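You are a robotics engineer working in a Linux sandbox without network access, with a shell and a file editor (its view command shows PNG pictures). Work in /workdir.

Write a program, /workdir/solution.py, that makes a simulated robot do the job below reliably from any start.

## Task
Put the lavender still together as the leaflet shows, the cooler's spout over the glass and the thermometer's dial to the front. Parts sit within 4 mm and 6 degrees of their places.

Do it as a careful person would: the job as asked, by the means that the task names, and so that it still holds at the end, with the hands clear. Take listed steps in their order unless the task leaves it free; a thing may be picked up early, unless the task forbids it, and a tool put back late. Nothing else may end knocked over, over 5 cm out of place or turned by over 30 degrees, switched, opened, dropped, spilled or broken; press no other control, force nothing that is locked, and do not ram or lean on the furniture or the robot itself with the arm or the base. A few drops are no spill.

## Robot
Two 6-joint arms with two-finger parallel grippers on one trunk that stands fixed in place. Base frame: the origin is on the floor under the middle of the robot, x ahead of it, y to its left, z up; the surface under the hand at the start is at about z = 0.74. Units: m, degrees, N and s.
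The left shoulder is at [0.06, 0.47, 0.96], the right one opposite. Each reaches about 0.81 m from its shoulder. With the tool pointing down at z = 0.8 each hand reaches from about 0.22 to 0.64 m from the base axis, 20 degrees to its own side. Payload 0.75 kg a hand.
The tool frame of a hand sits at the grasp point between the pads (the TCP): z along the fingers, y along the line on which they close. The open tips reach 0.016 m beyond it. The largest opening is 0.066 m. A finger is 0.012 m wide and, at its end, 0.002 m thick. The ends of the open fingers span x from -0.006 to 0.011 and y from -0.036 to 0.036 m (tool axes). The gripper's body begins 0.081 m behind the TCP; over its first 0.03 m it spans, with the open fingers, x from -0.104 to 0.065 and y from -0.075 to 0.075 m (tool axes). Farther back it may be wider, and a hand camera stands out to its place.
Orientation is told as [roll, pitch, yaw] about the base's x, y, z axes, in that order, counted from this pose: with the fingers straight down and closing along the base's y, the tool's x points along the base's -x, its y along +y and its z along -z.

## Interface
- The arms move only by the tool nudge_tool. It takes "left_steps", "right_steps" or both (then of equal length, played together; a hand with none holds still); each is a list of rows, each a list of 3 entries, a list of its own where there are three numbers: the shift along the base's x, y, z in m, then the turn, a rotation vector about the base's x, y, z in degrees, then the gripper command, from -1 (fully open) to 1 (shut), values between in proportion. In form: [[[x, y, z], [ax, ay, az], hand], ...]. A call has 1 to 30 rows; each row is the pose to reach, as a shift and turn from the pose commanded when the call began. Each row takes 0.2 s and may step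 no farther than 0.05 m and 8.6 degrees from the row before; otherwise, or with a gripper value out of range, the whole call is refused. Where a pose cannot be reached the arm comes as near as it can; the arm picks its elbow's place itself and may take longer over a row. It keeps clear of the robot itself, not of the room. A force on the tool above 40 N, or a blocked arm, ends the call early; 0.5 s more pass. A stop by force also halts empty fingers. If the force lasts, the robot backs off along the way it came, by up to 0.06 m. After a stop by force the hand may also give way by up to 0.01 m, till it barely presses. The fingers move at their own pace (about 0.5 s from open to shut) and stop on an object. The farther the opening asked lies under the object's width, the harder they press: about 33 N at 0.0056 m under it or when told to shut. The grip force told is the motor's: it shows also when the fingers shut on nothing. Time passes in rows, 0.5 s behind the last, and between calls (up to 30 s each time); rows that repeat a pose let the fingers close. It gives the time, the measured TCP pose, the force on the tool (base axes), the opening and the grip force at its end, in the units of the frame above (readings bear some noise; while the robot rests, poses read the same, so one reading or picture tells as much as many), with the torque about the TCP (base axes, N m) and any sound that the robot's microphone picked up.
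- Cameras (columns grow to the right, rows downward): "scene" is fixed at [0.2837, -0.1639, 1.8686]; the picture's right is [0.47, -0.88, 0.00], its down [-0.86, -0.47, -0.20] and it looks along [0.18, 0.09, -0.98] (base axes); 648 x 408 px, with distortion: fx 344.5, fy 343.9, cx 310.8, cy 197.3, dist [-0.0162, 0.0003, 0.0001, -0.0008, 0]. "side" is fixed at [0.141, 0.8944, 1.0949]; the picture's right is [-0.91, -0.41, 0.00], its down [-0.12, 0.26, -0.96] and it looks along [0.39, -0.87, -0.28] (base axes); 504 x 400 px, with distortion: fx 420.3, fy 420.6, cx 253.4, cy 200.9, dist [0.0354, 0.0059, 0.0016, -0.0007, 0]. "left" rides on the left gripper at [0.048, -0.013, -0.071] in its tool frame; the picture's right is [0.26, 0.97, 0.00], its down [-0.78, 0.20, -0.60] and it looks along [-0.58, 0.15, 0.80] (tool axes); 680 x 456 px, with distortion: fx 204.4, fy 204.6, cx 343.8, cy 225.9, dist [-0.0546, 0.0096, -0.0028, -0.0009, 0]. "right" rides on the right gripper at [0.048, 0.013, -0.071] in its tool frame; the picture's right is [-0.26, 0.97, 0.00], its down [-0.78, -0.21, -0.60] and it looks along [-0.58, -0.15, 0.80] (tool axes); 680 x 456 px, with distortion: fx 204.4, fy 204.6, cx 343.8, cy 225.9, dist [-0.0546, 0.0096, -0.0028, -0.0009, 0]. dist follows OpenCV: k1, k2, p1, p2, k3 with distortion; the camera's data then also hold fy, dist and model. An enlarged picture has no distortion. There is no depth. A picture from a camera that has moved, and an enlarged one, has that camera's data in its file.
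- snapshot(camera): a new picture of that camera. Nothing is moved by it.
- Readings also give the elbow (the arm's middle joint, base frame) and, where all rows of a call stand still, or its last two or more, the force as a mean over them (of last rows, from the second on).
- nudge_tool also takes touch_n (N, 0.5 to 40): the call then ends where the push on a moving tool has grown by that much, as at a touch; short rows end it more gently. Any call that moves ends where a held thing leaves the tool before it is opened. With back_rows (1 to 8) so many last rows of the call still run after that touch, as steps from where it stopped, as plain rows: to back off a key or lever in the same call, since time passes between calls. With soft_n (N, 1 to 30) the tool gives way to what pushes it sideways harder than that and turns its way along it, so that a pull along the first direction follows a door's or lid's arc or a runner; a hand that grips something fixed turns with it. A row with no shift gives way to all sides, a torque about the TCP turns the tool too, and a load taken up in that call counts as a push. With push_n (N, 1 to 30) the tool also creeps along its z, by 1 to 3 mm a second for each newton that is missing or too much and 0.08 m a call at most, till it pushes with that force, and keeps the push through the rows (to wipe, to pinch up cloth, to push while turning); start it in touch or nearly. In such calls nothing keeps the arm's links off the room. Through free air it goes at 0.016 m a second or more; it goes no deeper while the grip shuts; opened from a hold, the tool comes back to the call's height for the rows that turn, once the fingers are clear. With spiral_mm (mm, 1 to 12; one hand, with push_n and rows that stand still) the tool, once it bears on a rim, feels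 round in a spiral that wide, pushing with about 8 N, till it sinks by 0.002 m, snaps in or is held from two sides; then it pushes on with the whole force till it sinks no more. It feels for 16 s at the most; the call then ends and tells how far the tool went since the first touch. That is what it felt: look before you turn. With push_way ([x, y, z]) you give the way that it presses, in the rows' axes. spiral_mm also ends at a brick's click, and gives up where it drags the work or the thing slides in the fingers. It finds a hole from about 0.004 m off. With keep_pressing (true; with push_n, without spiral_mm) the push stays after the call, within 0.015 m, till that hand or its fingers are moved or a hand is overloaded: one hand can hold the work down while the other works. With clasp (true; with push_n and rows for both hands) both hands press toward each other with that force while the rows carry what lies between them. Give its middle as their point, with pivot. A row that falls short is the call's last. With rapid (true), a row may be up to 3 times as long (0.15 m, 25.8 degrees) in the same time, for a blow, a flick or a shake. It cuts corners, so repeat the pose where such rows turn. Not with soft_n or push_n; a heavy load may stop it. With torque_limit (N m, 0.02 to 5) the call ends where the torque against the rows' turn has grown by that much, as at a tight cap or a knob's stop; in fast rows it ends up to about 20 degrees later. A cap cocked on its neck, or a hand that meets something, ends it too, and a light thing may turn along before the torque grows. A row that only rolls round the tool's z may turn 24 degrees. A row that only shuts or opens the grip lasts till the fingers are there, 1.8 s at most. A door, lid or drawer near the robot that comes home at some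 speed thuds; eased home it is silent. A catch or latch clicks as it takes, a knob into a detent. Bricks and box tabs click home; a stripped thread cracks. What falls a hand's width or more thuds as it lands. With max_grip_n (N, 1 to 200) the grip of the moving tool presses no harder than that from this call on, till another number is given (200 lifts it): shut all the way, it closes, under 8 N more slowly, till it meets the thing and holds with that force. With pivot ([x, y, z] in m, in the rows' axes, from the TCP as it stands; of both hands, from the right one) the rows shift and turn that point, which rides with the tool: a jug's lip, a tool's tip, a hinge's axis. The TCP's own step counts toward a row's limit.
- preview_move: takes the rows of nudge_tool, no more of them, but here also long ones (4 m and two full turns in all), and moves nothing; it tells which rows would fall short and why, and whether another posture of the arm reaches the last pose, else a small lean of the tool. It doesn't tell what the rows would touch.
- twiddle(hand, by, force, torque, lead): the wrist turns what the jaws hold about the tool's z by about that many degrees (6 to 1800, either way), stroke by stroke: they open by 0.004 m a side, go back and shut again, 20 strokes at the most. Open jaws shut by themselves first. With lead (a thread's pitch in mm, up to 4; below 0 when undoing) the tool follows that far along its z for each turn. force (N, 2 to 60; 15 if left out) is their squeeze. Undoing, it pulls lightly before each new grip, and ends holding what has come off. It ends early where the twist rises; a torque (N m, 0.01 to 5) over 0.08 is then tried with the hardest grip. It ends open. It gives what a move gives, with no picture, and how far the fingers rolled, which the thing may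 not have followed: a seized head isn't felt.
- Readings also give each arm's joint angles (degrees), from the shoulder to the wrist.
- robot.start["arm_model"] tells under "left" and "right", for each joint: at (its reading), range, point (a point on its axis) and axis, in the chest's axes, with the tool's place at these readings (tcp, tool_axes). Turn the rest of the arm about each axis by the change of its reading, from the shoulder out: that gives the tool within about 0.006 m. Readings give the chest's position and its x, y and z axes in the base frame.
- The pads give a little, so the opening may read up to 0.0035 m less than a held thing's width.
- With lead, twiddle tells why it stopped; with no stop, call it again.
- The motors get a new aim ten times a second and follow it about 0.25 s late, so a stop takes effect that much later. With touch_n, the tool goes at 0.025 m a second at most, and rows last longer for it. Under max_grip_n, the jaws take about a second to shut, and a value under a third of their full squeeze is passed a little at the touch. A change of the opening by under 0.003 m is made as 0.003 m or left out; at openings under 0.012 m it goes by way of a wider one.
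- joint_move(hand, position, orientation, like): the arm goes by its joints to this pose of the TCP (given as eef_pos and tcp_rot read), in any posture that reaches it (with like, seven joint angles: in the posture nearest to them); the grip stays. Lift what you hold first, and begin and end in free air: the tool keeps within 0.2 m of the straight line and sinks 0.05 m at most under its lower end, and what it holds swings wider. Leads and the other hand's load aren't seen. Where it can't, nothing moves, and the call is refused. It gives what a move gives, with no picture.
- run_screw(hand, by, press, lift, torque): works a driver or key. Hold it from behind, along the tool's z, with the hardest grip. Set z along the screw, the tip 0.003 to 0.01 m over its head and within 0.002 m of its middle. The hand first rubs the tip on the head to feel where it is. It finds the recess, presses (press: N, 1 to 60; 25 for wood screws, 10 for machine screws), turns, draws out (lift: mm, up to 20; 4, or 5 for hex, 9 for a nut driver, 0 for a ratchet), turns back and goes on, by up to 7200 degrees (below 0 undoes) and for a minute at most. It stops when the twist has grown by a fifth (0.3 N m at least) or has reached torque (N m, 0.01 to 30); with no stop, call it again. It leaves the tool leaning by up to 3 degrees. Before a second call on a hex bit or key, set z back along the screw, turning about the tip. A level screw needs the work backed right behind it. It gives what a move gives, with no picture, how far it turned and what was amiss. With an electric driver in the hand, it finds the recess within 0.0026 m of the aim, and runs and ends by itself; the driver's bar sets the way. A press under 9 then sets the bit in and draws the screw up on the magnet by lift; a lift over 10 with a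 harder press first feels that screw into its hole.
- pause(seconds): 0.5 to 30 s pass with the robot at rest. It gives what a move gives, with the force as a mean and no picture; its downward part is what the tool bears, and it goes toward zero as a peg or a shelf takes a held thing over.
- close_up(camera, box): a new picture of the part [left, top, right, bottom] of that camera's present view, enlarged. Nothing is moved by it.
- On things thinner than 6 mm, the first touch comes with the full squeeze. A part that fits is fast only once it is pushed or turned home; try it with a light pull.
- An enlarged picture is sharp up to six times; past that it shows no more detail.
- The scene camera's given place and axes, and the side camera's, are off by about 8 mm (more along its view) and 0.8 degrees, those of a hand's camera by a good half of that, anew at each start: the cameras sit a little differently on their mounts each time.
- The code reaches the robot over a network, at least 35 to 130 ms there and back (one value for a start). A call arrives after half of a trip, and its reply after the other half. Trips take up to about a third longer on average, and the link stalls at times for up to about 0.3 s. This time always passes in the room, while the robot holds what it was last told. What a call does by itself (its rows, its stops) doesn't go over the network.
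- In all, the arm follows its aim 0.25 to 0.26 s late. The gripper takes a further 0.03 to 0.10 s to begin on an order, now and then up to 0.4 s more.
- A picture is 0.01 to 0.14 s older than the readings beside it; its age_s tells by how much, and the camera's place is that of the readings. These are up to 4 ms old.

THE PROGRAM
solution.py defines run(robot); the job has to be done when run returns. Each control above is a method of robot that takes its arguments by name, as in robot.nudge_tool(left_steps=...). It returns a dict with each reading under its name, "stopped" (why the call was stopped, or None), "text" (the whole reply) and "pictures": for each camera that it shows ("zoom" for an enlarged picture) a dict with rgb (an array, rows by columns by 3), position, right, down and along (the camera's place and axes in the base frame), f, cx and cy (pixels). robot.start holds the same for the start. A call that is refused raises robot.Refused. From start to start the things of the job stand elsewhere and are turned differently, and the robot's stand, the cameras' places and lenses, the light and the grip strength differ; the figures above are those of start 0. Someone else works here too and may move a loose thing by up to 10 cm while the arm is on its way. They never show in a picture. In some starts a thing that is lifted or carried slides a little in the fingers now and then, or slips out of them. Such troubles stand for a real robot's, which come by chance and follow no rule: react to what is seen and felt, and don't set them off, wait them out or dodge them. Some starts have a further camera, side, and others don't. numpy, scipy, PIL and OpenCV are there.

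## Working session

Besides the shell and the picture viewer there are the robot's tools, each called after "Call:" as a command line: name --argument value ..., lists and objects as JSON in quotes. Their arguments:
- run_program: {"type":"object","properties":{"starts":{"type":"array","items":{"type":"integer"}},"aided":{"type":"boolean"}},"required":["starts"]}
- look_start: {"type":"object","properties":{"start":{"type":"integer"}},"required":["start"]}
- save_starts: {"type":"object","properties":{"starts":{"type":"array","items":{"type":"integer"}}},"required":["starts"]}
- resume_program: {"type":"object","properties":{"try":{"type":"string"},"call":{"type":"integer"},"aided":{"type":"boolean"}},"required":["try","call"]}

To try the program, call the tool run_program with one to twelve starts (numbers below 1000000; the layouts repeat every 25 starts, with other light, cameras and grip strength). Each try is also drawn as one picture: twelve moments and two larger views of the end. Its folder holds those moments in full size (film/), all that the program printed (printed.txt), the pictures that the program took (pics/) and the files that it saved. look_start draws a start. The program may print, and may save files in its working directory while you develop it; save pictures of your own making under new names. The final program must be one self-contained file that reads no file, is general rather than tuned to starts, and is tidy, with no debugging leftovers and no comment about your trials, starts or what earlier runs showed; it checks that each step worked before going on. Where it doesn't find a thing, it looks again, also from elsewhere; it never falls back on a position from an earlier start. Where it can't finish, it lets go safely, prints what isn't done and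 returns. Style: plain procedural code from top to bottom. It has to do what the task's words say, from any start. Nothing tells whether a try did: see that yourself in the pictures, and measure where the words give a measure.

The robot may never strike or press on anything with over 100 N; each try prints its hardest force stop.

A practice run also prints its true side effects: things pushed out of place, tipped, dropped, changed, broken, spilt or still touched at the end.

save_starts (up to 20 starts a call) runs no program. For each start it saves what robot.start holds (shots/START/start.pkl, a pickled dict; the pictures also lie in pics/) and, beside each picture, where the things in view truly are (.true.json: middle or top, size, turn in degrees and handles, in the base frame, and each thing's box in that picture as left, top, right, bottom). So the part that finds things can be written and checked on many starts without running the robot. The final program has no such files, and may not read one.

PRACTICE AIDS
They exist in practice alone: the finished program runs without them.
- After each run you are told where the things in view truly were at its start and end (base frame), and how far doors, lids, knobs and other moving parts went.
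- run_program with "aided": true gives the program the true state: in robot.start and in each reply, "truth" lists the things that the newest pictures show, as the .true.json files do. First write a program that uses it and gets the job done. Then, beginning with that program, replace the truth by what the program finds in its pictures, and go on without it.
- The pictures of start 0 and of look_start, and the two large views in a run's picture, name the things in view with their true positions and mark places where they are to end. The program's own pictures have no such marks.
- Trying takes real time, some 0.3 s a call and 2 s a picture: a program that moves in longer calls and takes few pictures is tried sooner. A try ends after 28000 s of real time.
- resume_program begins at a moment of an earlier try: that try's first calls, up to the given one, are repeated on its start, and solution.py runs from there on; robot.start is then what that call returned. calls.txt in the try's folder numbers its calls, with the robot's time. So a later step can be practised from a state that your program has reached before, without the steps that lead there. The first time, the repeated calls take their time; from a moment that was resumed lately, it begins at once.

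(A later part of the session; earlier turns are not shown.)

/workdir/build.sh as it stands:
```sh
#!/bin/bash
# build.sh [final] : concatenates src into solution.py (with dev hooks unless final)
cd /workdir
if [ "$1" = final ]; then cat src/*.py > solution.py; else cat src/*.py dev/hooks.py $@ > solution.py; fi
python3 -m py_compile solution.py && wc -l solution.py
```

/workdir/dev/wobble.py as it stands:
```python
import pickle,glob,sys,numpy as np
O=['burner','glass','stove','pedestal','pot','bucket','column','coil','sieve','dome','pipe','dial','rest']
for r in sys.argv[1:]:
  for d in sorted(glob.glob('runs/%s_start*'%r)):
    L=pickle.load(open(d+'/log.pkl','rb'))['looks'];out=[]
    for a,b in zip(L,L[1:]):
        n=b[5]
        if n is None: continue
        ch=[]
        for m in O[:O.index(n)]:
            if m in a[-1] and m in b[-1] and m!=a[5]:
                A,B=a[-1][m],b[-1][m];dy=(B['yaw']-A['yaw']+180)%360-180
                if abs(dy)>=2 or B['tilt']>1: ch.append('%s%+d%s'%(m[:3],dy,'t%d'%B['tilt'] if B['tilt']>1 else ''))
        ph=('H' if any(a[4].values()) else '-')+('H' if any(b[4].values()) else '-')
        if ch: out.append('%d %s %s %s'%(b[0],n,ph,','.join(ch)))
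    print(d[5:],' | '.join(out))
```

Call:
run_program --starts '[62,63,64,65,66,67,68,69,70,71,72,73]' --aided true

```text
start 62: the program ran to its end; ended at 1117 s after 626 calls; force stops 1, the hardest at 40 N; side effects: none; picture: runs/027_start62/film.png
truly, at the start (base frame, m): spirit burner middle [0.652, 0.339, 0.761], turned -103.0 degrees; stove ring middle [0.337, 0.319, 0.769], turned -89.0 degrees; still pot middle [0.497, 0.277, 0.784], turned 1.0 degrees; still column middle [0.51, 0.425, 0.765], turned -84.0 degrees; lavender sieve middle [0.357, -0.469, 0.771], turned -97.0 degrees; onion dome middle [0.715, 0.164, 0.783], turned -104.0 degrees; catch glass middle [0.609, -0.482, 0.766], turned -70.0 degrees; cooler pedestal middle [0.564, -0.346, 0.777], turned -124.0 degrees; cooler bucket middle [0.434, -0.272, 0.782], turned -91.0 degrees; cooling coil middle [0.549, -0.249, 0.792], turned -83.0 degrees; swan neck pipe middle [0.648, -0.288, 0.821], turned -89.0 degrees; dial thermometer middle [0.646, -0.158, 0.788], turned -89.0 degrees
truly, at the end (base frame, m): spirit burner middle [0.531, 0.084, 0.777], turned -113.0 degrees; stove ring middle [0.53, 0.085, 0.785], turned -150.0 degrees; still pot middle [0.531, 0.086, 0.85], turned -90.0 degrees; still column middle [0.53, 0.087, 0.911], turned -70.0 degrees; lavender sieve middle [0.529, 0.087, 0.926], turned -72.0 degrees; onion dome middle [0.53, 0.087, 0.971], turned -112.0 degrees; catch glass middle [0.469, -0.084, 0.782], turned -63.0 degrees; cooler pedestal middle [0.531, -0.085, 0.793], turned -127.0 degrees; cooler bucket middle [0.52, -0.085, 0.867], turned -90.0 degrees; cooling coil middle [0.531, -0.086, 0.887], turned -96.0 degrees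; swan neck pipe middle [0.782, -0.182, 0.75], turned -92.0 degrees; dial thermometer middle [0.648, -0.157, 0.788], turned -90.0 degrees
{'turn': 8, 'drop': {'rest': 9, 'dome': 0, 'pipe': 9}}
Mishap: the left arm was stopped in row 3 (left hand): the force on the tool passed its limit at 40 N (the readings are from after the stop); the commanded pose is now the measured one
Mishap: the dome slipped out of the fingers
Mishap: the pipe slipped out of the fingers
Mishap: the left arm has no clear way
Mishap: there is no way to move the pipe
Mishap: there is no way to move the pipe
Mishap: there is no way to move the pipe
Mishap: there is no way to move the pipe
Mishap: there is no way to move the pipe
Mishap: there is no way to move the pipe
Mishap: there is no way to move the pipe
Mishap: there is no way to move the pipe
Not in place: pipe, dial
END 626 calls 315 pics 2297s cpu 336s

start 63: the program ran to its end; ended at 1158 s after 622 calls; force stops 0; side effects: none; picture: runs/027_start63/film.png
truly, at the start (base frame, m): spirit burner middle [0.696, 0.414, 0.761], turned -86.0 degrees; stove ring middle [0.343, 0.415, 0.769], turned -123.0 degrees; still pot middle [0.448, 0.246, 0.784], turned -7.0 degrees; still column middle [0.591, 0.432, 0.765], turned -119.0 degrees; lavender sieve middle [0.579, -0.407, 0.771], turned -123.0 degrees; onion dome middle [0.633, 0.22, 0.783], turned -115.0 degrees; catch glass middle [0.589, -0.484, 0.766], turned -90.0 degrees; cooler pedestal middle [0.56, -0.26, 0.777], turned -110.0 degrees; cooler bucket middle [0.381, -0.256, 0.782], turned -71.0 degrees; cooling coil middle [0.432, -0.371, 0.792], turned -82.0 degrees; swan neck pipe middle [0.712, -0.249, 0.821], turned -75.0 degrees; dial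 thermometer middle [0.679, -0.122, 0.788], turned -75.0 degrees; pipe rest middle [0.708, -0.232, 0.79], turned -75.0 degrees
truly, at the end (base frame, m): spirit burner middle [0.531, 0.084, 0.777], turned -135.0 degrees; stove ring middle [0.53, 0.085, 0.785], turned -90.0 degrees; still pot middle [0.531, 0.085, 0.85], turned -91.0 degrees; still column middle [0.531, 0.085, 0.911], turned -127.0 degrees; lavender sieve middle [0.532, 0.084, 0.926], turned -81.0 degrees; onion dome middle [0.532, 0.085, 0.971], turned -124.0 degrees; catch glass middle [0.469, -0.084, 0.782], turned -79.0 degrees; cooler pedestal middle [0.531, -0.085, 0.793], turned -109.0 degrees; cooler bucket middle [0.521, -0.084, 0.867], turned -91.0 degrees; cooling coil middle [0.532, -0.083, 0.887], turned -99.0 degrees; swan neck pipe middle [0.688, -0.178, 0.754], turned -86.0 degrees; dial thermometer middle [0.679, -0.123, 0.788], turned -75.0 degrees
{'turn': 8, 'drop': {'bucket': 7, 'pedestal': 9, 'pipe': 5}}
Mishap: the pedestal slipped out of the fingers
Mishap: the bucket slipped out of the fingers
Mishap: the pipe slipped out of the fingers
Mishap: there is no way to move the pipe
Mishap: there is no way to move the pipe
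Mishap: there is no way to move the pipe
Mishap: there is no way to move the pipe
Mishap: there is no way to move the pipe
Mishap: there is no way to move the pipe
Mishap: there is no way to move the pipe
Mishap: there is no way to move the pipe
Mishap: there is no way to move the pipe
Not in place: pipe, dial
END 622 calls 319 pics 2450s cpu 399s

start 64: the program ran to its end; ended at 1217 s after 644 calls; force stops 0; side effects: none; picture: runs/027_start64/film.png
truly, at the start (base frame, m): spirit burner middle [0.617, 0.305, 0.761], turned -88.0 degrees; stove ring middle [0.404, 0.436, 0.769], turned -111.0 degrees; still pot middle [0.433, 0.261, 0.784], turned -20.0 degrees; still column middle [0.654, 0.385, 0.765], turned -102.0 degrees; lavender sieve middle [0.5, -0.425, 0.771], turned -89.0 degrees; onion dome middle [0.671, 0.185, 0.783], turned -89.0 degrees; catch glass middle [0.571, -0.43, 0.766], turned -111.0 degrees; cooler pedestal middle [0.493, -0.353, 0.777], turned -91.0 degrees; cooler bucket middle [0.459, -0.249, 0.782], turned -102.0 degrees; cooling coil middle [0.38, -0.394, 0.792], turned -73.0 degrees; swan neck pipe middle [0.665, -0.372, 0.821], turned -81.0 degrees; dial thermometer middle [0.643, -0.243, 0.788], turned -81.0 degrees; pipe rest middle [0.662, -0.355, 0.79], turned -81.0 degrees
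truly, at the end (base frame, m): spirit burner middle [0.53, 0.085, 0.777], turned -78.0 degrees; stove ring middle [0.531, 0.084, 0.785], turned -88.0 degrees; still pot middle [0.53, 0.085, 0.85], turned -90.0 degrees; still column middle [0.53, 0.084, 0.911], turned -100.0 degrees; onion dome middle [0.531, 0.084, 0.971], turned -67.0 degrees; catch glass middle [0.469, -0.084, 0.782], turned -101.0 degrees; cooler pedestal middle [0.53, -0.085, 0.793], turned -101.0 degrees; cooler bucket middle [0.52, -0.085, 0.867], turned -90.0 degrees; cooling coil middle [0.531, -0.084, 0.887], turned -85.0 degrees; swan neck pipe middle [0.825, -0.303, 0.75], turned -94.0 degrees; dial thermometer middle [0.643, -0.243, 0.788], turned -81.0 degrees
{'turn': -8, 'drop': {'burner': 5, 'bucket': 0, 'pipe': 0}}
Mishap: the burner slipped out of the fingers
Mishap: the bucket slipped out of the fingers
Mishap: the bucket is not where it should be
Mishap: the pipe slipped out of the fingers
Mishap: the left arm has no clear way
Mishap: there is no way to move the pipe
Mishap: there is no way to move the pipe
Mishap: there is no way to move the pipe
Mishap: there is no way to move the pipe
Mishap: there is no way to move the pipe
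Mishap: there is no way to move the pipe
Mishap: there is no way to move the pipe
Not in place: pipe, dial
END 644 calls 341 pics 2589s cpu 426s

start 65: the program ran to its end; ended at 1367 s after 754 calls; force stops 0; side effects: none; picture: runs/027_start65/film.png
truly, at the start (base frame, m): spirit burner middle [0.689, 0.309, 0.761], turned -72.0 degrees; stove ring middle [0.338, 0.422, 0.769], turned -59.0 degrees; still pot middle [0.369, 0.229, 0.784], turned 38.0 degrees; still column middle [0.511, 0.377, 0.765], turned -115.0 degrees; lavender sieve middle [0.451, -0.482, 0.771], turned -109.0 degrees; onion dome middle [0.544, 0.26, 0.783], turned -111.0 degrees; catch glass middle [0.63, -0.471, 0.766], turned -69.0 degrees; cooler pedestal middle [0.626, -0.365, 0.777], turned -73.0 degrees; cooler bucket middle [0.596, -0.242, 0.782], turned -61.0 degrees; cooling coil middle [0.4, -0.299, 0.792], turned -66.0 degrees; swan neck pipe middle [0.716, -0.272, 0.821], turned -89.0 degrees; dial thermometer middle [0.714, -0.141, 0.788], turned -89.0 degrees; pipe rest middle [0.716, -0.254, 0.79], turned -89.0 degrees
truly, at the end (base frame, m): spirit burner middle [0.53, 0.084, 0.777], turned -82.0 degrees; stove ring middle [0.53, 0.084, 0.785], turned -30.0 degrees; still pot middle [0.53, 0.084, 0.85], turned 90.0 degrees; still column middle [0.53, 0.084, 0.911], turned -105.0 degrees; lavender sieve middle [0.528, 0.084, 0.926], turned -60.0 degrees; onion dome middle [0.53, 0.085, 0.971], turned -73.0 degrees; catch glass middle [0.469, -0.084, 0.782], turned -60.0 degrees; cooler pedestal middle [0.531, -0.085, 0.793], turned -158.0 degrees; cooler bucket middle [0.52, -0.085, 0.867], turned -90.0 degrees; cooling coil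 middle [0.531, -0.085, 0.887], turned -92.0 degrees; swan neck pipe middle [0.531, 0.0, 0.994], turned -90.0 degrees; dial thermometer middle [0.53, 0.085, 1.057], turned -90.0 degrees
{'turn': 0, 'drop': {'pedestal': 0, 'dome': 0, 'dial': 7}}
Mishap: the pedestal slipped out of the fingers
Mishap: the dome slipped out of the fingers
Mishap: the dome is not where it should be
Mishap: the dial slipped out of the fingers
The still is put together.
END 754 calls 357 pics 2481s cpu 330s

start 66: the program ran to its end; ended at 1370 s after 780 calls; force stops 0; side effects: none; picture: runs/027_start66/film.png
truly, at the start (base frame, m): spirit burner middle [0.678, 0.304, 0.761], turned -70.0 degrees; stove ring middle [0.395, 0.444, 0.769], turned -73.0 degrees; still pot middle [0.341, 0.163, 0.784], turned -30.0 degrees; still column middle [0.508, 0.409, 0.765], turned -71.0 degrees; lavender sieve middle [0.545, -0.337, 0.771], turned -112.0 degrees; onion dome middle [0.546, 0.244, 0.783], turned -55.0 degrees; catch glass middle [0.554, -0.452, 0.766], turned -103.0 degrees; cooler pedestal middle [0.547, -0.232, 0.777], turned -53.0 degrees; cooler bucket middle [0.38, -0.22, 0.782], turned -123.0 degrees; cooling coil middle [0.434, -0.362, 0.792], turned -113.0 degrees; swan neck pipe middle [0.685, -0.349, 0.821], turned -94.0 degrees; dial thermometer middle [0.695, -0.218, 0.788], turned -94.0 degrees; pipe rest middle [0.686, -0.331, 0.79], turned -94.0 degrees
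truly, at the end (base frame, m): spirit burner middle [0.531, 0.084, 0.777], turned -80.0 degrees; stove ring middle [0.531, 0.085, 0.785], turned -30.0 degrees; still pot middle [0.53, 0.084, 0.85], turned -90.0 degrees; still column middle [0.53, 0.084, 0.911], turned -41.0 degrees; lavender sieve middle [0.529, 0.084, 0.926], turned -41.0 degrees; onion dome middle [0.53, 0.084, 0.971], turned -9.0 degrees; catch glass middle [0.468, -0.085, 0.782], turned -94.0 degrees; cooler pedestal middle [0.531, -0.085, 0.793], turned -51.0 degrees; cooler bucket middle [0.521, -0.085, 0.867], turned -89.0 degrees; cooling coil middle [0.531, -0.086, 0.887], turned -79.0 degrees; swan neck pipe middle [0.531, -0.001, 0.994], turned -89.0 degrees; dial thermometer middle [0.53, 0.084, 1.057], turned -90.0 degrees
{'turn': -8, 'drop': {'rest': 5, 'dome': 0, 'dial': 7}}
Mishap: the dome slipped out of the fingers
Mishap: the rest slipped out of the fingers
Mishap: the dial slipped out of the fingers
The still is put together.
END 780 calls 385 pics 2633s cpu 348s

start 67: the program ran to its end; ended at 1340 s after 656 calls; force stops 0; side effects: none; picture: runs/027_start67/film.png
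truly, at the start (base frame, m): spirit burner middle [0.656, 0.361, 0.761], turned -77.0 degrees; stove ring middle [0.336, 0.39, 0.769], turned -92.0 degrees; still pot middle [0.435, 0.26, 0.784], turned -2.0 degrees; still column middle [0.481, 0.389, 0.765], turned -60.0 degrees; lavender sieve middle [0.521, -0.446, 0.771], turned -95.0 degrees; onion dome middle [0.629, 0.26, 0.783], turned -89.0 degrees; catch glass middle [0.595, -0.45, 0.766], turned -52.0 degrees; cooler pedestal middle [0.55, -0.353, 0.777], turned -67.0 degrees; cooler bucket middle [0.5, -0.227, 0.782], turned -95.0 degrees; cooling coil middle [0.352, -0.365, 0.792], turned -59.0 degrees; swan neck pipe middle [0.673, -0.244, 0.821], turned -83.0 degrees; dial thermometer middle [0.657, -0.114, 0.788], turned -83.0 degrees; pipe rest middle [0.671, -0.226, 0.79], turned -83.0 degrees
truly, at the end (base frame, m): spirit burner middle [0.53, 0.085, 0.777], turned -80.0 degrees; stove ring middle [0.53, 0.084, 0.785], turned -21.0 degrees; still pot middle [0.364, -0.034, 0.79], turned 170.0 degrees; still column middle [0.365, -0.093, 0.772], turned -47.0 degrees; lavender sieve middle [0.377, 0.117, 0.764], turned 147.0 degrees; onion dome middle [0.344, -0.249, 0.783], turned 59.0 degrees; catch glass middle [0.466, -0.085, 0.782], turned -51.0 degrees; cooler pedestal middle [0.53, -0.085, 0.793], turned -65.0 degrees; cooler bucket middle [0.52, -0.086, 0.867], turned -82.0 degrees; cooling coil middle [0.53, -0.084, 0.887], turned -74.0 degrees; swan neck pipe middle [0.846, -0.177, 0.75], turned -115.0 degrees; dial thermometer middle [0.659, -0.113, 0.788], turned -87.0 degrees
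{'turn': -8, 'drop': {'coil': 0, 'burner': 0, 'pipe': 5}}
Mishap: the burner slipped out of the fingers
Mishap: the coil slipped out of the fingers
Mishap: the pipe slipped out of the fingers
Mishap: there is no way to move the pipe
Mishap: there is no way to move the pipe
Mishap: there is no way to move the pipe
Mishap: there is no way to move the pipe
Mishap: there is no way to move the pipe
Mishap: there is no way to move the pipe
Mishap: there is no way to move the pipe
Mishap: there is no way to move the pipe
Mishap: there is no way to move the pipe
Not in place: pipe, dial
END 656 calls 328 pics 2697s cpu 458s

start 68: the program ran to its end; ended at 2287 s after 1604 calls; force stops 0; side effects: none; picture: runs/027_start68/film.png
truly, at the start (base frame, m): spirit burner middle [0.674, 0.418, 0.761], turned -122.0 degrees; stove ring middle [0.431, 0.434, 0.769], turned -108.0 degrees; still pot middle [0.445, 0.267, 0.784], turned 10.0 degrees; still column middle [0.547, 0.392, 0.765], turned -96.0 degrees; lavender sieve middle [0.473, -0.363, 0.771], turned -81.0 degrees; onion dome middle [0.65, 0.231, 0.783], turned -66.0 degrees; catch glass middle [0.62, -0.407, 0.766], turned -88.0 degrees; cooler pedestal middle [0.552, -0.329, 0.777], turned -86.0 degrees; cooler bucket middle [0.518, -0.233, 0.782], turned -95.0 degrees; cooling coil middle [0.335, -0.313, 0.792], turned -110.0 degrees; swan neck pipe middle [0.763, -0.291, 0.821], turned -59.0 degrees; dial thermometer middle [0.696, -0.179, 0.788], turned -59.0 degrees
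truly, at the end (base frame, m): spirit burner middle [0.531, 0.084, 0.777], turned -132.0 degrees; stove ring middle [0.53, 0.086, 0.785], turned -91.0 degrees; still pot middle [0.53, 0.087, 0.85], turned 87.0 degrees; still column middle [0.53, 0.086, 0.911], turned -89.0 degrees; lavender sieve middle [0.473, -0.363, 0.771], turned -81.0 degrees; onion dome middle [0.65, 0.231, 0.783], turned -66.0 degrees; catch glass middle [0.467, -0.084, 0.782], turned -67.0 degrees; cooler pedestal middle [0.53, -0.085, 0.793], turned -88.0 degrees; cooler bucket middle [0.445, 0.035, 0.798], turned -6.0 degrees; cooling coil middle [0.536, -0.079, 0.883], turned -92.0 degrees; swan neck pipe middle [0.763, -0.291, 0.821], turned -59.0 degrees; dial thermometer middle [0.696, -0.179, 0.788], turned -59.0 degrees
{'turn': 0, 'drop': {'bucket': 0, 'column': 0, 'dial': 5}}
Mishap: the bucket slipped out of the fingers
Mishap: the column slipped out of the fingers
Mishap: the column is not where it should be
Mishap: the column is not where it should be
Mishap: the column is not where it should be
Not in place: coil, sieve, dome, pipe, dial
END 1604 calls 848 pics 4122s cpu 521s

start 69: the program ran to its end; ended at 1323 s after 692 calls; force stops 0; side effects: none; picture: runs/027_start69/film.png
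truly, at the start (base frame, m): spirit burner middle [0.595, 0.275, 0.761], turned -76.0 degrees; stove ring middle [0.336, 0.406, 0.769], turned -98.0 degrees; still pot middle [0.437, 0.23, 0.784], turned 6.0 degrees; still column middle [0.6, 0.419, 0.765], turned -128.0 degrees; lavender sieve middle [0.504, -0.386, 0.771], turned -101.0 degrees; onion dome middle [0.707, 0.14, 0.783], turned -109.0 degrees; catch glass middle [0.612, -0.455, 0.766], turned -91.0 degrees; cooler pedestal middle [0.594, -0.369, 0.777], turned -65.0 degrees; cooler bucket middle [0.562, -0.238, 0.782], turned -93.0 degrees; cooling coil middle [0.444, -0.251, 0.792], turned -73.0 degrees; swan neck pipe middle [0.742, -0.277, 0.821], turned -61.0 degrees; dial thermometer middle [0.679, -0.163, 0.788], turned -61.0 degrees; pipe rest middle [0.734, -0.262, 0.79], turned -61.0 degrees
truly, at the end (base frame, m): spirit burner middle [0.53, 0.084, 0.777], turned -76.0 degrees; stove ring middle [0.53, 0.085, 0.785], turned -150.0 degrees; still pot middle [0.53, 0.085, 0.85], turned -90.0 degrees; still column middle [0.531, 0.085, 0.911], turned -133.0 degrees; lavender sieve middle [0.532, 0.084, 0.926], turned -64.0 degrees; onion dome middle [0.531, 0.086, 0.971], turned -105.0 degrees; catch glass middle [0.468, -0.085, 0.782], turned -91.0 degrees; cooler pedestal middle [0.53, -0.084, 0.793], turned -57.0 degrees; cooler bucket middle [0.52, -0.083, 0.867], turned -91.0 degrees; cooling coil middle [0.531, -0.083, 0.887], turned -94.0 degrees; swan neck pipe middle [0.531, 0.002, 0.994], turned -90.0 degrees; dial thermometer middle [0.53, 0.086, 1.057], turned -91.0 degrees
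{'turn': 8, 'drop': {'sieve': 0, 'bucket': 0, 'dial': 0}}
Mishap: the bucket slipped out of the fingers
Mishap: the sieve slipped out of the fingers
Mishap: the dial slipped out of the fingers
The still is put together.
END 692 calls 350 pics 2531s cpu 323s

start 70: the program ran to its end; ended at 1585 s after 903 calls; force stops 0; side effects: none; picture: runs/027_start70/film.png
truly, at the start (base frame, m): spirit burner middle [0.686, 0.393, 0.761], turned -127.0 degrees; stove ring middle [0.382, 0.431, 0.769], turned -107.0 degrees; still pot middle [0.383, 0.266, 0.784], turned 1.0 degrees; still column middle [0.532, 0.412, 0.765], turned -100.0 degrees; lavender sieve middle [0.483, -0.456, 0.771], turned -120.0 degrees; onion dome middle [0.543, 0.25, 0.783], turned -124.0 degrees; catch glass middle [0.607, -0.406, 0.766], turned -93.0 degrees; cooler pedestal middle [0.591, -0.303, 0.777], turned -61.0 degrees; cooler bucket middle [0.368, -0.203, 0.782], turned -76.0 degrees; cooling coil middle [0.428, -0.335, 0.792], turned -123.0 degrees; swan neck pipe middle [0.727, -0.302, 0.821], turned -69.0 degrees; dial thermometer middle [0.68, -0.18, 0.788], turned -69.0 degrees
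truly, at the end (base frame, m): spirit burner middle [0.531, 0.084, 0.777], turned -136.0 degrees; stove ring middle [0.531, 0.085, 0.785], turned -90.0 degrees; still pot middle [0.532, 0.084, 0.85], turned -90.0 degrees; still column middle [0.531, 0.085, 0.911], turned -99.0 degrees; lavender sieve middle [0.53, 0.085, 0.926], turned -90.0 degrees; onion dome middle [0.531, 0.085, 0.971], turned -113.0 degrees; catch glass middle [0.469, -0.084, 0.782], turned -84.0 degrees; cooler pedestal middle [0.529, -0.085, 0.793], turned -53.0 degrees; cooler bucket middle [0.517, -0.085, 0.867], turned -90.0 degrees; cooling coil middle [0.528, -0.083, 0.887], turned -98.0 degrees; swan neck pipe middle [0.529, 0.001, 0.994], turned -91.0 degrees; dial thermometer middle [0.53, 0.086, 1.057], turned -90.0 degrees
{'turn': 8, 'drop': {'coil': 9, 'burner': 0, 'dial': 5}}
Mishap: the burner slipped out of the fingers
Mishap: the burner slipped out of the fingers
Mishap: the stove slipped out of the fingers
Mishap: the coil slipped out of the fingers
Mishap: the dial slipped out of the fingers
The still is put together.
END 903 calls 444 pics 2963s cpu 437s

start 71: the program ran to its end; ended at 1628 s after 851 calls; force stops 0; side effects: al neck was dropped, not set down; picture: runs/027_start71/film.png
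truly, at the start (base frame, m): spirit burner middle [0.671, 0.407, 0.761], turned -119.0 degrees; stove ring middle [0.407, 0.407, 0.769], turned -111.0 degrees; still pot middle [0.38, 0.245, 0.784], turned 32.0 degrees; still column middle [0.585, 0.396, 0.765], turned -71.0 degrees; lavender sieve middle [0.414, -0.433, 0.771], turned -126.0 degrees; onion dome middle [0.636, 0.275, 0.783], turned -79.0 degrees; catch glass middle [0.624, -0.451, 0.766], turned -102.0 degrees; cooler pedestal middle [0.544, -0.276, 0.777], turned -84.0 degrees; cooler bucket middle [0.433, -0.256, 0.782], turned -95.0 degrees; cooling coil middle [0.327, -0.374, 0.792], turned -61.0 degrees; swan neck pipe middle [0.714, -0.29, 0.821], turned -103.0 degrees; dial thermometer middle [0.743, -0.162, 0.788], turned -103.0 degrees
truly, at the end (base frame, m): spirit burner middle [0.53, 0.085, 0.777], turned -149.0 degrees; stove ring middle [0.531, 0.085, 0.785], turned -88.0 degrees; still pot middle [0.532, 0.085, 0.85], turned 92.0 degrees; still column middle [0.531, 0.082, 0.913], turned -22.0 degrees; lavender sieve middle [0.526, 0.069, 0.92], turned -44.0 degrees; onion dome middle [0.242, -0.051, 0.774], turned 4.0 degrees; catch glass middle [0.469, -0.084, 0.782], turned -92.0 degrees; cooler pedestal middle [0.531, -0.085, 0.793], turned -75.0 degrees; cooler bucket middle [0.519, -0.085, 0.867], turned -90.0 degrees; cooling coil middle [0.531, -0.086, 0.887], turned -100.0 degrees; swan neck pipe middle [0.548, 0.046, 0.764], turned 179.0 degrees; dial thermometer middle [0.743, -0.162, 0.788], turned -103.0 degrees
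{'turn': 8, 'drop': {'stove': 0, 'dome': 5, 'dial': 9}}
Mishap: the stove slipped out of the fingers
Mishap: the dome slipped out of the fingers
Mishap: the pipe is not where it should be
Mishap: the pipe is not where it should be
Mishap: the left arm has no clear way
Mishap: the pipe is not where it should be
Mishap: the pipe is not where it should be
Mishap: there is no way to move the pipe
Mishap: there is no way to move the pipe
Mishap: there is no way to move the pipe
Mishap: there is no way to move the pipe
Mishap: there is no way to move the pipe
Not in place: pipe, dial
END 851 calls 449 pics 3173s cpu 566s

start 72: the program ran to its end; ended at 1184 s after 573 calls; force stops 0; side effects: none; picture: runs/027_start72/film.png
truly, at the start (base frame, m): spirit burner middle [0.66, 0.389, 0.761], turned -92.0 degrees; stove ring middle [0.441, 0.415, 0.769], turned -85.0 degrees; still pot middle [0.375, 0.261, 0.784], turned 20.0 degrees; still column middle [0.534, 0.285, 0.765], turned -73.0 degrees; lavender sieve middle [0.518, -0.49, 0.771], turned -100.0 degrees; onion dome middle [0.65, 0.275, 0.783], turned -117.0 degrees; catch glass middle [0.543, -0.373, 0.766], turned -122.0 degrees; cooler pedestal middle [0.412, -0.324, 0.777], turned -86.0 degrees; cooler bucket middle [0.578, -0.241, 0.782], turned -72.0 degrees; cooling coil middle [0.325, -0.372, 0.792], turned -66.0 degrees; swan neck pipe middle [0.783, -0.267, 0.821], turned -71.0 degrees; dial thermometer middle [0.74, -0.144, 0.788], turned -71.0 degrees
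truly, at the end (base frame, m): spirit burner middle [0.53, 0.084, 0.777], turned -102.0 degrees; stove ring middle [0.53, 0.085, 0.785], turned -91.0 degrees; still pot middle [0.529, 0.085, 0.85], turned 91.0 degrees; still column middle [0.53, 0.085, 0.911], turned -56.0 degrees; lavender sieve middle [0.531, 0.086, 0.926], turned -26.0 degrees; onion dome middle [0.529, 0.078, 0.974], turned -99.0 degrees; catch glass middle [0.469, -0.084, 0.782], turned -122.0 degrees; cooler pedestal middle [0.53, -0.085, 0.793], turned -109.0 degrees; cooler bucket middle [0.52, -0.085, 0.867], turned -90.0 degrees; cooling coil middle [0.53, -0.084, 0.887], turned -97.0 degrees; swan neck pipe middle [0.246, 0.106, 0.75], turned 55.0 degrees; dial thermometer middle [0.74, -0.143, 0.788], turned -71.0 degrees
{'turn': 8, 'drop': {'rest': 0, 'coil': 0, 'pipe': 0}}
Mishap: the coil slipped out of the fingers
Mishap: the pipe slipped out of the fingers
Mishap: there is no way to move the pipe
Mishap: there is no way to move the pipe
Mishap: there is no way to move the pipe
Mishap: there is no way to move the pipe
Mishap: there is no way to move the pipe
Mishap: there is no way to move the pipe
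Mishap: there is no way to move the pipe
Mishap: there is no way to move the pipe
Mishap: there is no way to move the pipe
Mishap: there is no way to move the pipe
Not in place: pipe, dial
END 573 calls 303 pics 2519s cpu 446s

start 73: the program ran to its end; ended at 1297 s after 702 calls; force stops 0; side effects: none; picture: runs/027_start73/film.png
truly, at the start (base frame, m): spirit burner middle [0.711, 0.407, 0.761], turned -79.0 degrees; stove ring middle [0.46, 0.387, 0.769], turned -82.0 degrees; still pot middle [0.371, 0.243, 0.784], turned 14.0 degrees; still column middle [0.563, 0.392, 0.765], turned -96.0 degrees; lavender sieve middle [0.464, -0.45, 0.771], turned -61.0 degrees; onion dome middle [0.61, 0.286, 0.783], turned -59.0 degrees; catch glass middle [0.483, -0.341, 0.766], turned -117.0 degrees; cooler pedestal middle [0.572, -0.373, 0.777], turned -75.0 degrees; cooler bucket middle [0.4, -0.229, 0.782], turned -90.0 degrees; cooling coil middle [0.367, -0.333, 0.792], turned -100.0 degrees; swan neck pipe middle [0.703, -0.353, 0.821], turned -79.0 degrees; dial thermometer middle [0.677, -0.224, 0.788], turned -79.0 degrees
truly, at the end (base frame, m): spirit burner middle [0.531, 0.085, 0.777], turned -69.0 degrees; stove ring middle [0.53, 0.085, 0.785], turned -88.0 degrees; still pot middle [0.531, 0.084, 0.85], turned 90.0 degrees; still column middle [0.531, 0.084, 0.911], turned -81.0 degrees; lavender sieve middle [0.532, 0.083, 0.926], turned -26.0 degrees; onion dome middle [0.531, 0.084, 0.971], turned -45.0 degrees; catch glass middle [0.468, -0.085, 0.782], turned -115.0 degrees; cooler pedestal middle [0.531, -0.085, 0.793], turned -65.0 degrees; cooler bucket middle [0.521, -0.084, 0.867], turned -90.0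 degrees; cooling coil middle [0.532, -0.084, 0.888], turned -101.0 degrees; swan neck pipe middle [0.531, 0.0, 0.995], turned -90.0 degrees; dial thermometer middle [0.531, 0.085, 1.057], turned -90.0 degrees
{'turn': 8, 'drop': {'burner': 9, 'coil': 5, 'dial': 0}}
Mishap: the burner slipped out of the fingers
Mishap: the glass is not where it should be
Mishap: the coil slipped out of the fingers
Mishap: the dial slipped out of the fingers
The still is put together.
END 702 calls 355 pics 2505s cpu 332s
```

```bash
cd /workdir; cp -r src old/src027; ./build.sh; for s in 62 67 68 71 72; do echo "== $s"; grep -n "MISHAP\|INJECT\|STOPPED" runs/027_start$s/log.txt | grep -v "no way to move" | sed 's/  */ /g' | cut -c1-140 | head -12; done
```

```text
1981 solution.py
== 62
445: STOPPED nudge_tool stopped in row 3 (left hand): the force on the tool passed its limit at 40 N (the readings are from after the stop);
446: MISHAP 307 the left arm was stopped in row 3 (left hand): the force on the tool passed its limit at 40 N (the readings are from after t
698: INJECT drop dome 0 dome at [716.3 161.2 32.9] tilt 0.4 yaw -0 | est-true [ 2.3 -2.5 -0.2] foot 32 tilt 0 yaw -15.0
701: MISHAP 445 the dome slipped out of the fingers
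922: INJECT drop pipe 9 pipe at [ 646.3 -161.4 102.4] tilt 1.3 yaw -1 | est-true [ 0.4 -2.6 -0.8] foot 117 tilt 2 yaw -2.0
925: MISHAP 607 the pipe slipped out of the fingers
933: MISHAP 618 the left arm has no clear way
== 67
41: INJECT drop burner 0 burner at [660.7 355.7 34.7] tilt 0.3 yaw -0 | est-true [ 4.8 -5.2 0.2] foot 34 tilt 0 yaw 13.0
44: MISHAP 62 the burner slipped out of the fingers
502: INJECT drop coil 0 coil at [ 352.6 -366.9 35. ] tilt 0.6 yaw 31 | est-true [ 1.2 -3.3 0.5] foot 34 tilt 1 yaw 31.0
505: MISHAP 344 the coil slipped out of the fingers
943: INJECT drop pipe 5 pipe at [ 668. -146.2 61.2] tilt 2.3 yaw 4 | est-true [-1. -2.4 -1.2] foot 75 tilt 3 yaw 4.0
946: MISHAP 626 the pipe slipped out of the fingers
== 68
319: INJECT drop bucket 0 bucket at [ 525.4 -232.3 30.9] tilt 1.7 yaw -3 | est-true [-1.1 -1.6 0.6] foot 28 tilt 2 yaw -2.0
322: MISHAP 220 the bucket slipped out of the fingers
421: INJECT drop column 0 column at [545.1 392. 32.1] tilt 0.5 yaw 0 | est-true [-0.7 -1. 0.1] foot 32 tilt 0 yaw -6.0
424: MISHAP 284 the column slipped out of the fingers
446: MISHAP 305 the column is not where it should be
467: MISHAP 325 the column is not where it should be
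496: MISHAP 350 the column is not where it should be
== 71
151: INJECT drop stove 0 stove at [407.5 404. 32.6] tilt 0.1 yaw 41 | est-true [-0.4 -2. 0.5] foot 32 tilt 0 yaw -19.0
154: MISHAP 126 the stove slipped out of the fingers
640: INJECT drop dome 5 dome at [632.6 264.8 75.1] tilt 0.5 yaw -0 | est-true [-2. -1. -0.] foot 75 tilt 0 yaw 11.0
643: MISHAP 398 the dome slipped out of the fingers
899: MISHAP 564 the pipe is not where it should be
969: MISHAP 614 the pipe is not where it should be
1004: MISHAP 643 the left arm has no clear way
1200: MISHAP 776 the pipe is not where it should be
1270: MISHAP 828 the pipe is not where it should be
== 72
439: INJECT drop coil 0 coil at [ 330.6 -367.5 34.1] tilt 0.9 yaw 26 | est-true [6.9 4.3 0.6] foot 34 tilt 0 yaw 25.0
442: MISHAP 277 the coil slipped out of the fingers
882: INJECT drop pipe 0 pipe at [ 759.3 -177.7 40.8] tilt 2.4 yaw 20 | est-true [ 5.2 5.3 -0.8] foot 48 tilt 3 yaw 19.0
886: MISHAP 543 the pipe slipped out of the fingers
```

```bash
cd /workdir; python3 dev/wobble.py 027 | sed 's/[0-9]* rest [H-]* dia[^|]*|\?//g' | cut -c1-330
```

```text
027_start62 281 bucket -H ped+0t2 | 282 bucket HH ped+0t2
027_start63 
027_start64 283 pot -- sto+2
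027_start65 
027_start66  
027_start67 288 bucket -H ped-2 | 315 pipe H- sto+8t22,ped+3,pot+44t76,buc+8,col+8t77,coi+8,sie-173t81,dom-13t107
027_start68 194 column -- ped-3t6,buc-3t6 | 195 column -- ped+0t6,buc+0t6 | 203 column -- buc-5t27 | 209 column -- buc+0t27 | 210 column -- buc+0t27 | 211 column -- buc+0t27 | 212 column -H buc+0t27 | 213 column HH buc+0t27 | 214 column HH buc+0t27 | 215 column HH buc+0t27 | 216 column HH buc+0t27 | 217 column HH buc+0t27 | 218 
027_start69 235 dome HH col+1t2 | 
027_start70 332 bucket HH ped-3 | 
027_start71 248 pot -H sto+3 | 283 pipe -- col+0t58,sie+0t58,dom+0t125 | 284 pipe -- col+0t58,sie+0t58,dom+0t125 | 285 pipe -- col+0t58,sie+0t58,dom+0t125 | 286 pipe -H col+0t58,sie+0t58,dom+0t125 | 287 pipe HH col+0t58,sie+0t58,dom+0t125 | 288 pipe HH col+0t58,sie+0t58,dom+0t125 | 289 pipe HH col+0t58,sie+0t58,dom+0t125 | 290 p
027_start72 264 bucket HH ped-3 | 278 pipe -- dom+0t21 | 279 pipe -- dom+0t21 | 280 pipe -- dom+0t21 | 281 pipe -H dom+0t21 | 289 pipe H- dom+0t21
027_start73 252 pot -- sto+2 | 
```

```bash
cd /workdir; wc -l src/*; cat src/85_job.py; cat src/90_run.py
```

```text
   73 src/00_head.py
   81 src/10_shapes.py
  166 src/20_mesh.py
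  159 src/30_match.py
   83 src/40_arm.py
  331 src/50_belief.py
  224 src/60_plan.py
  154 src/70_move.py
  250 src/75_look.py
  192 src/80_handle.py
  170 src/85_job.py
   14 src/90_run.py
 1897 total


# ---------------------------------------------------------------- the job

STAGE = frame((-0.165, -0.06, 0))
COMFORTABLE = 2.5
MOST_MOVES = 45
BORNE = {"pot": ("column", "sieve", "dome"), "bucket": ("coil",)}
CHECKED_AFTER = {"bucket": ("bucket",), "dome": ("pot", "bucket")}
RESTING_AREAS = [(np.arange(0.4, 0.61, 0.04), side * np.arange(0.24, 0.45, 0.04)) for side in (-1, 1)] \
    + [(np.arange(0.31, 0.36, 0.02), np.arange(-0.1, 0.11, 0.04))]


def on_table(name, pose):
    return Stop(pose, None, 8, 14 if name == "rest" else 35)


def standing(job, name):
    """The stop at which a part is now."""
    stop = on_table(name, pose_of(job["belief"], name))
    return stop._replace(clear=max(stop.clear, STEPS[name][3])) if over_seat(job, name) else stop


def best_move(job, name, goal):
    """The best move of a thing to a stop that has a clear way, or None; a laden part is barely lifted."""
    belief, stops = job["belief"], (standing(job, name), goal)
    if goal.support and len(with_load(belief, name)) > 1:
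        stops = [stop._replace(entry=3, clear=3) for stop in stops]
    for move in moves_between(job, name, *stops)[:15]:
        ends = [joints_to_reach(belief, move.hand, shifted(stop.pose, UP * stop.clear * MM) @ move.grasp)
                for stop in (move.start, move.goal)]
        if best_way(job, move.hand, *ends, name, move.grasp) is not None:
            return move
    return None


def resting_places(job, name):
    """Stops at which a part may be put down to be taken anew: free spots of the table, or its seat, turned."""
    room, seat = room_without(job, name), seat_of(job, name)
    yaws = frame(axes=about("z", np.arange(0, 360, 40) * DEG))
    attitudes = [] if name in ("pipe", "dial") else [frame()] if name in ROUND else list(yaws)
    if not is_upright(job["belief"], name):
        attitudes += [yaw @ attitude for attitude in resting_attitudes(name) for yaw in yaws
                      if attitude[2, 2] > -0.9 and (name != "dial" or abs(attitude[2, 0]) > 0.9)]
    stops = [seat._replace(pose=seat.pose @ yaw) for yaw in yaws[1:] if name == "dial"]
    for area in RESTING_AREAS:
        spots = np.array([(x, y, TABLE) for x, y in product(*area)])
        free = room[0].query(spots + UP * 0.02)[0].clip(0, 0.12) - 0.1 * np.linalg.norm(spots - spots.mean(0), axis=1)
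        poses = [shifted(attitude, spots[free.argmax()]) for attitude in attitudes]
        stops += [on_table(name, pose) for pose in poses
                  if room[0].query(apply(pose, CLOUDS[name][::5]))[0].min() > 0.015]
    return stops


def next_move(job, name):
    """A move to the part's seat, or else the first of the moves that get it there by way of the table."""
    direct = best_move(job, name, seat_of(job, name))
    if direct and direct.cost < COMFORTABLE or len(with_load(job["belief"], name)) > 1:
        return direct
    stops = [standing(job, name)] + resting_places(job, name) + [seat_of(job, name)]
    hops = np.full((len(stops), len(stops)), np.inf)
    for _, _, _, alike, costs in grasp_costs(job, name, stops):
        costs = costs.reshape(len(stops), alike, -1).min(1)
        hops = np.minimum(hops, [0.8 + (row + costs).min(1) for row in costs])
    hops[0, -1] = 0.8 + direct.cost if direct else np.inf
    hops[:, 1:-1] += [5 * (stop.pose[2, 2] < 0.9) for stop in stops[1:-1]]
    to_go = np.r_[np.full(len(stops) - 1, np.inf), 0]
    for _ in range(3):
        to_go[1:] = np.minimum(to_go, (hops + to_go).min(1))[1:]
    total = hops[0] + to_go
    moves = (best_move(job, name, stops[k]) for k in np.argsort(total)[:6] if np.isfinite(total[k]))
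    return next((move for move in moves if move), None)


def carry_out(job, name, move):
    if move is None:
        raise Mishap(f"there is no way to move the {name}")
    if take(job, name, move):
        put(job, name, move, move.goal)


def rest_is_at(job, pose):
    return np.abs(pose_of(job["belief"], "rest") - pose)[:3, 3].max() < 0.02


def check_turn(job, name):
    """Reads a seated part's turn anew; if it is off, the part has to be set right with all that it bears."""
    read_turn(job, name)
    if not is_seated(job, name):
        job["done"].remove(name)
        for other in job["done"]:
            if other in BORNE[name]:
                job["belief"] = fastened(job["belief"], other, name)


def advance(job, name):
    """Makes the next move that brings a part nearer to its seat."""
    stage = pose_of(job["belief"], "board") @ STAGE
    if name == "dial" and name in job["on rest"] and not rest_is_at(job, stage):
        move = best_move(job, "rest", on_table("rest", stage))
        if move:
            job["rest's place"] = move.start.pose if "rest" not in job["touched"] else job["rest's place"]
            return carry_out(job, "rest", move)
    if name in ("bucket", "coil") and is_upright(job["belief"], name) and not over_seat(job, name):
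        read_turn(job, name)
    if not is_seated(job, name):
        carry_out(job, name, next_move(job, name))
    if is_seated(job, name):
        job["done"].append(name)
        for other in CHECKED_AFTER.get(name, ()):
            check_turn(job, other)


def free_hands(job):
    """After a mishap, puts back what a hand holds and takes both hands out of the way."""
    for hand in HANDS:
        if job["held"][hand]:
            try:
                put(job, job["held"][hand], job["move"], job["move"].start)
            except Mishap:
                if job["held"][hand]:
                    set_down(job, hand)
        elif not is_parked(job, hand):
            let_go(job, hand, max(job["opening"][hand], min(job["belief"]["width"][hand] + 0.02, FULL_OPENING)))
        park(job, hand)


def parts_left(job):
    return [name for name in STEPS if name not in job["done"]]


def rest_is_astray(job):
    return "rest" in job["touched"] and ("rest" in missing(job) or not rest_is_at(job, job["rest's place"]))


def get_ready(job):
    for hand in HANDS:
        jump(job, hand, parked_joints(hand))
    search_from_above(job)
    for hand in HANDS[::-1]:
        get_to_know(job, hand)


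def assemble(job):
    """Goes on with the still from wherever it stands, till it is done or something goes wrong."""
    while parts_left(job) and job["moves"] < MOST_MOVES:
        job["moves"] += 1
        take_stock(job)
        advance(job, parts_left(job)[0])


def put_rest_back(job):
    for _ in range(3):
        if rest_is_astray(job):
            if "rest" in missing(job):
                take_stock(job)
            carry_out(job, "rest", best_move(job, "rest", on_table("rest", job["rest's place"])))


def persist(job, step, tries):
    """Takes a step; after a mishap, frees the hands and takes it again."""
    for _ in range(tries):
        try:
            if job["upset"]:
                free_hands(job)
            job["upset"] = False
            return step(job)
        except (Mishap, job["robot"].Refused) as mishap:
            print("Mishap:", mishap)
            job["upset"] = True


def run(robot):
    lenses = robot.start["pictures"]
    job = {"robot": robot, "lenses": lenses, "colours": {}, "belief": first_belief(lenses), "leaflet": 0.7,
           "trim": dict.fromkeys(HANDS, np.zeros(6)), "load": dict.fromkeys(HANDS, 0),
           "opening": dict.fromkeys(HANDS, FULL_OPENING), "held": dict.fromkeys(HANDS),
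           "on rest": list(ON_REST), "touched": set(), "done": [], "moves": 0, "upset": False}
    take_in(job, robot.start)
    job["command"] = dict(job["belief"]["joints"])
    for step, tries in ((get_ready, 2), (assemble, 12), (put_rest_back, 3), (stand_clear, 3)):
        persist(job, step, tries)
    left = parts_left(job) + ["rest"] * rest_is_astray(job)
    print("Not in place: " + ", ".join(left) if left else "The still is put together.")
```

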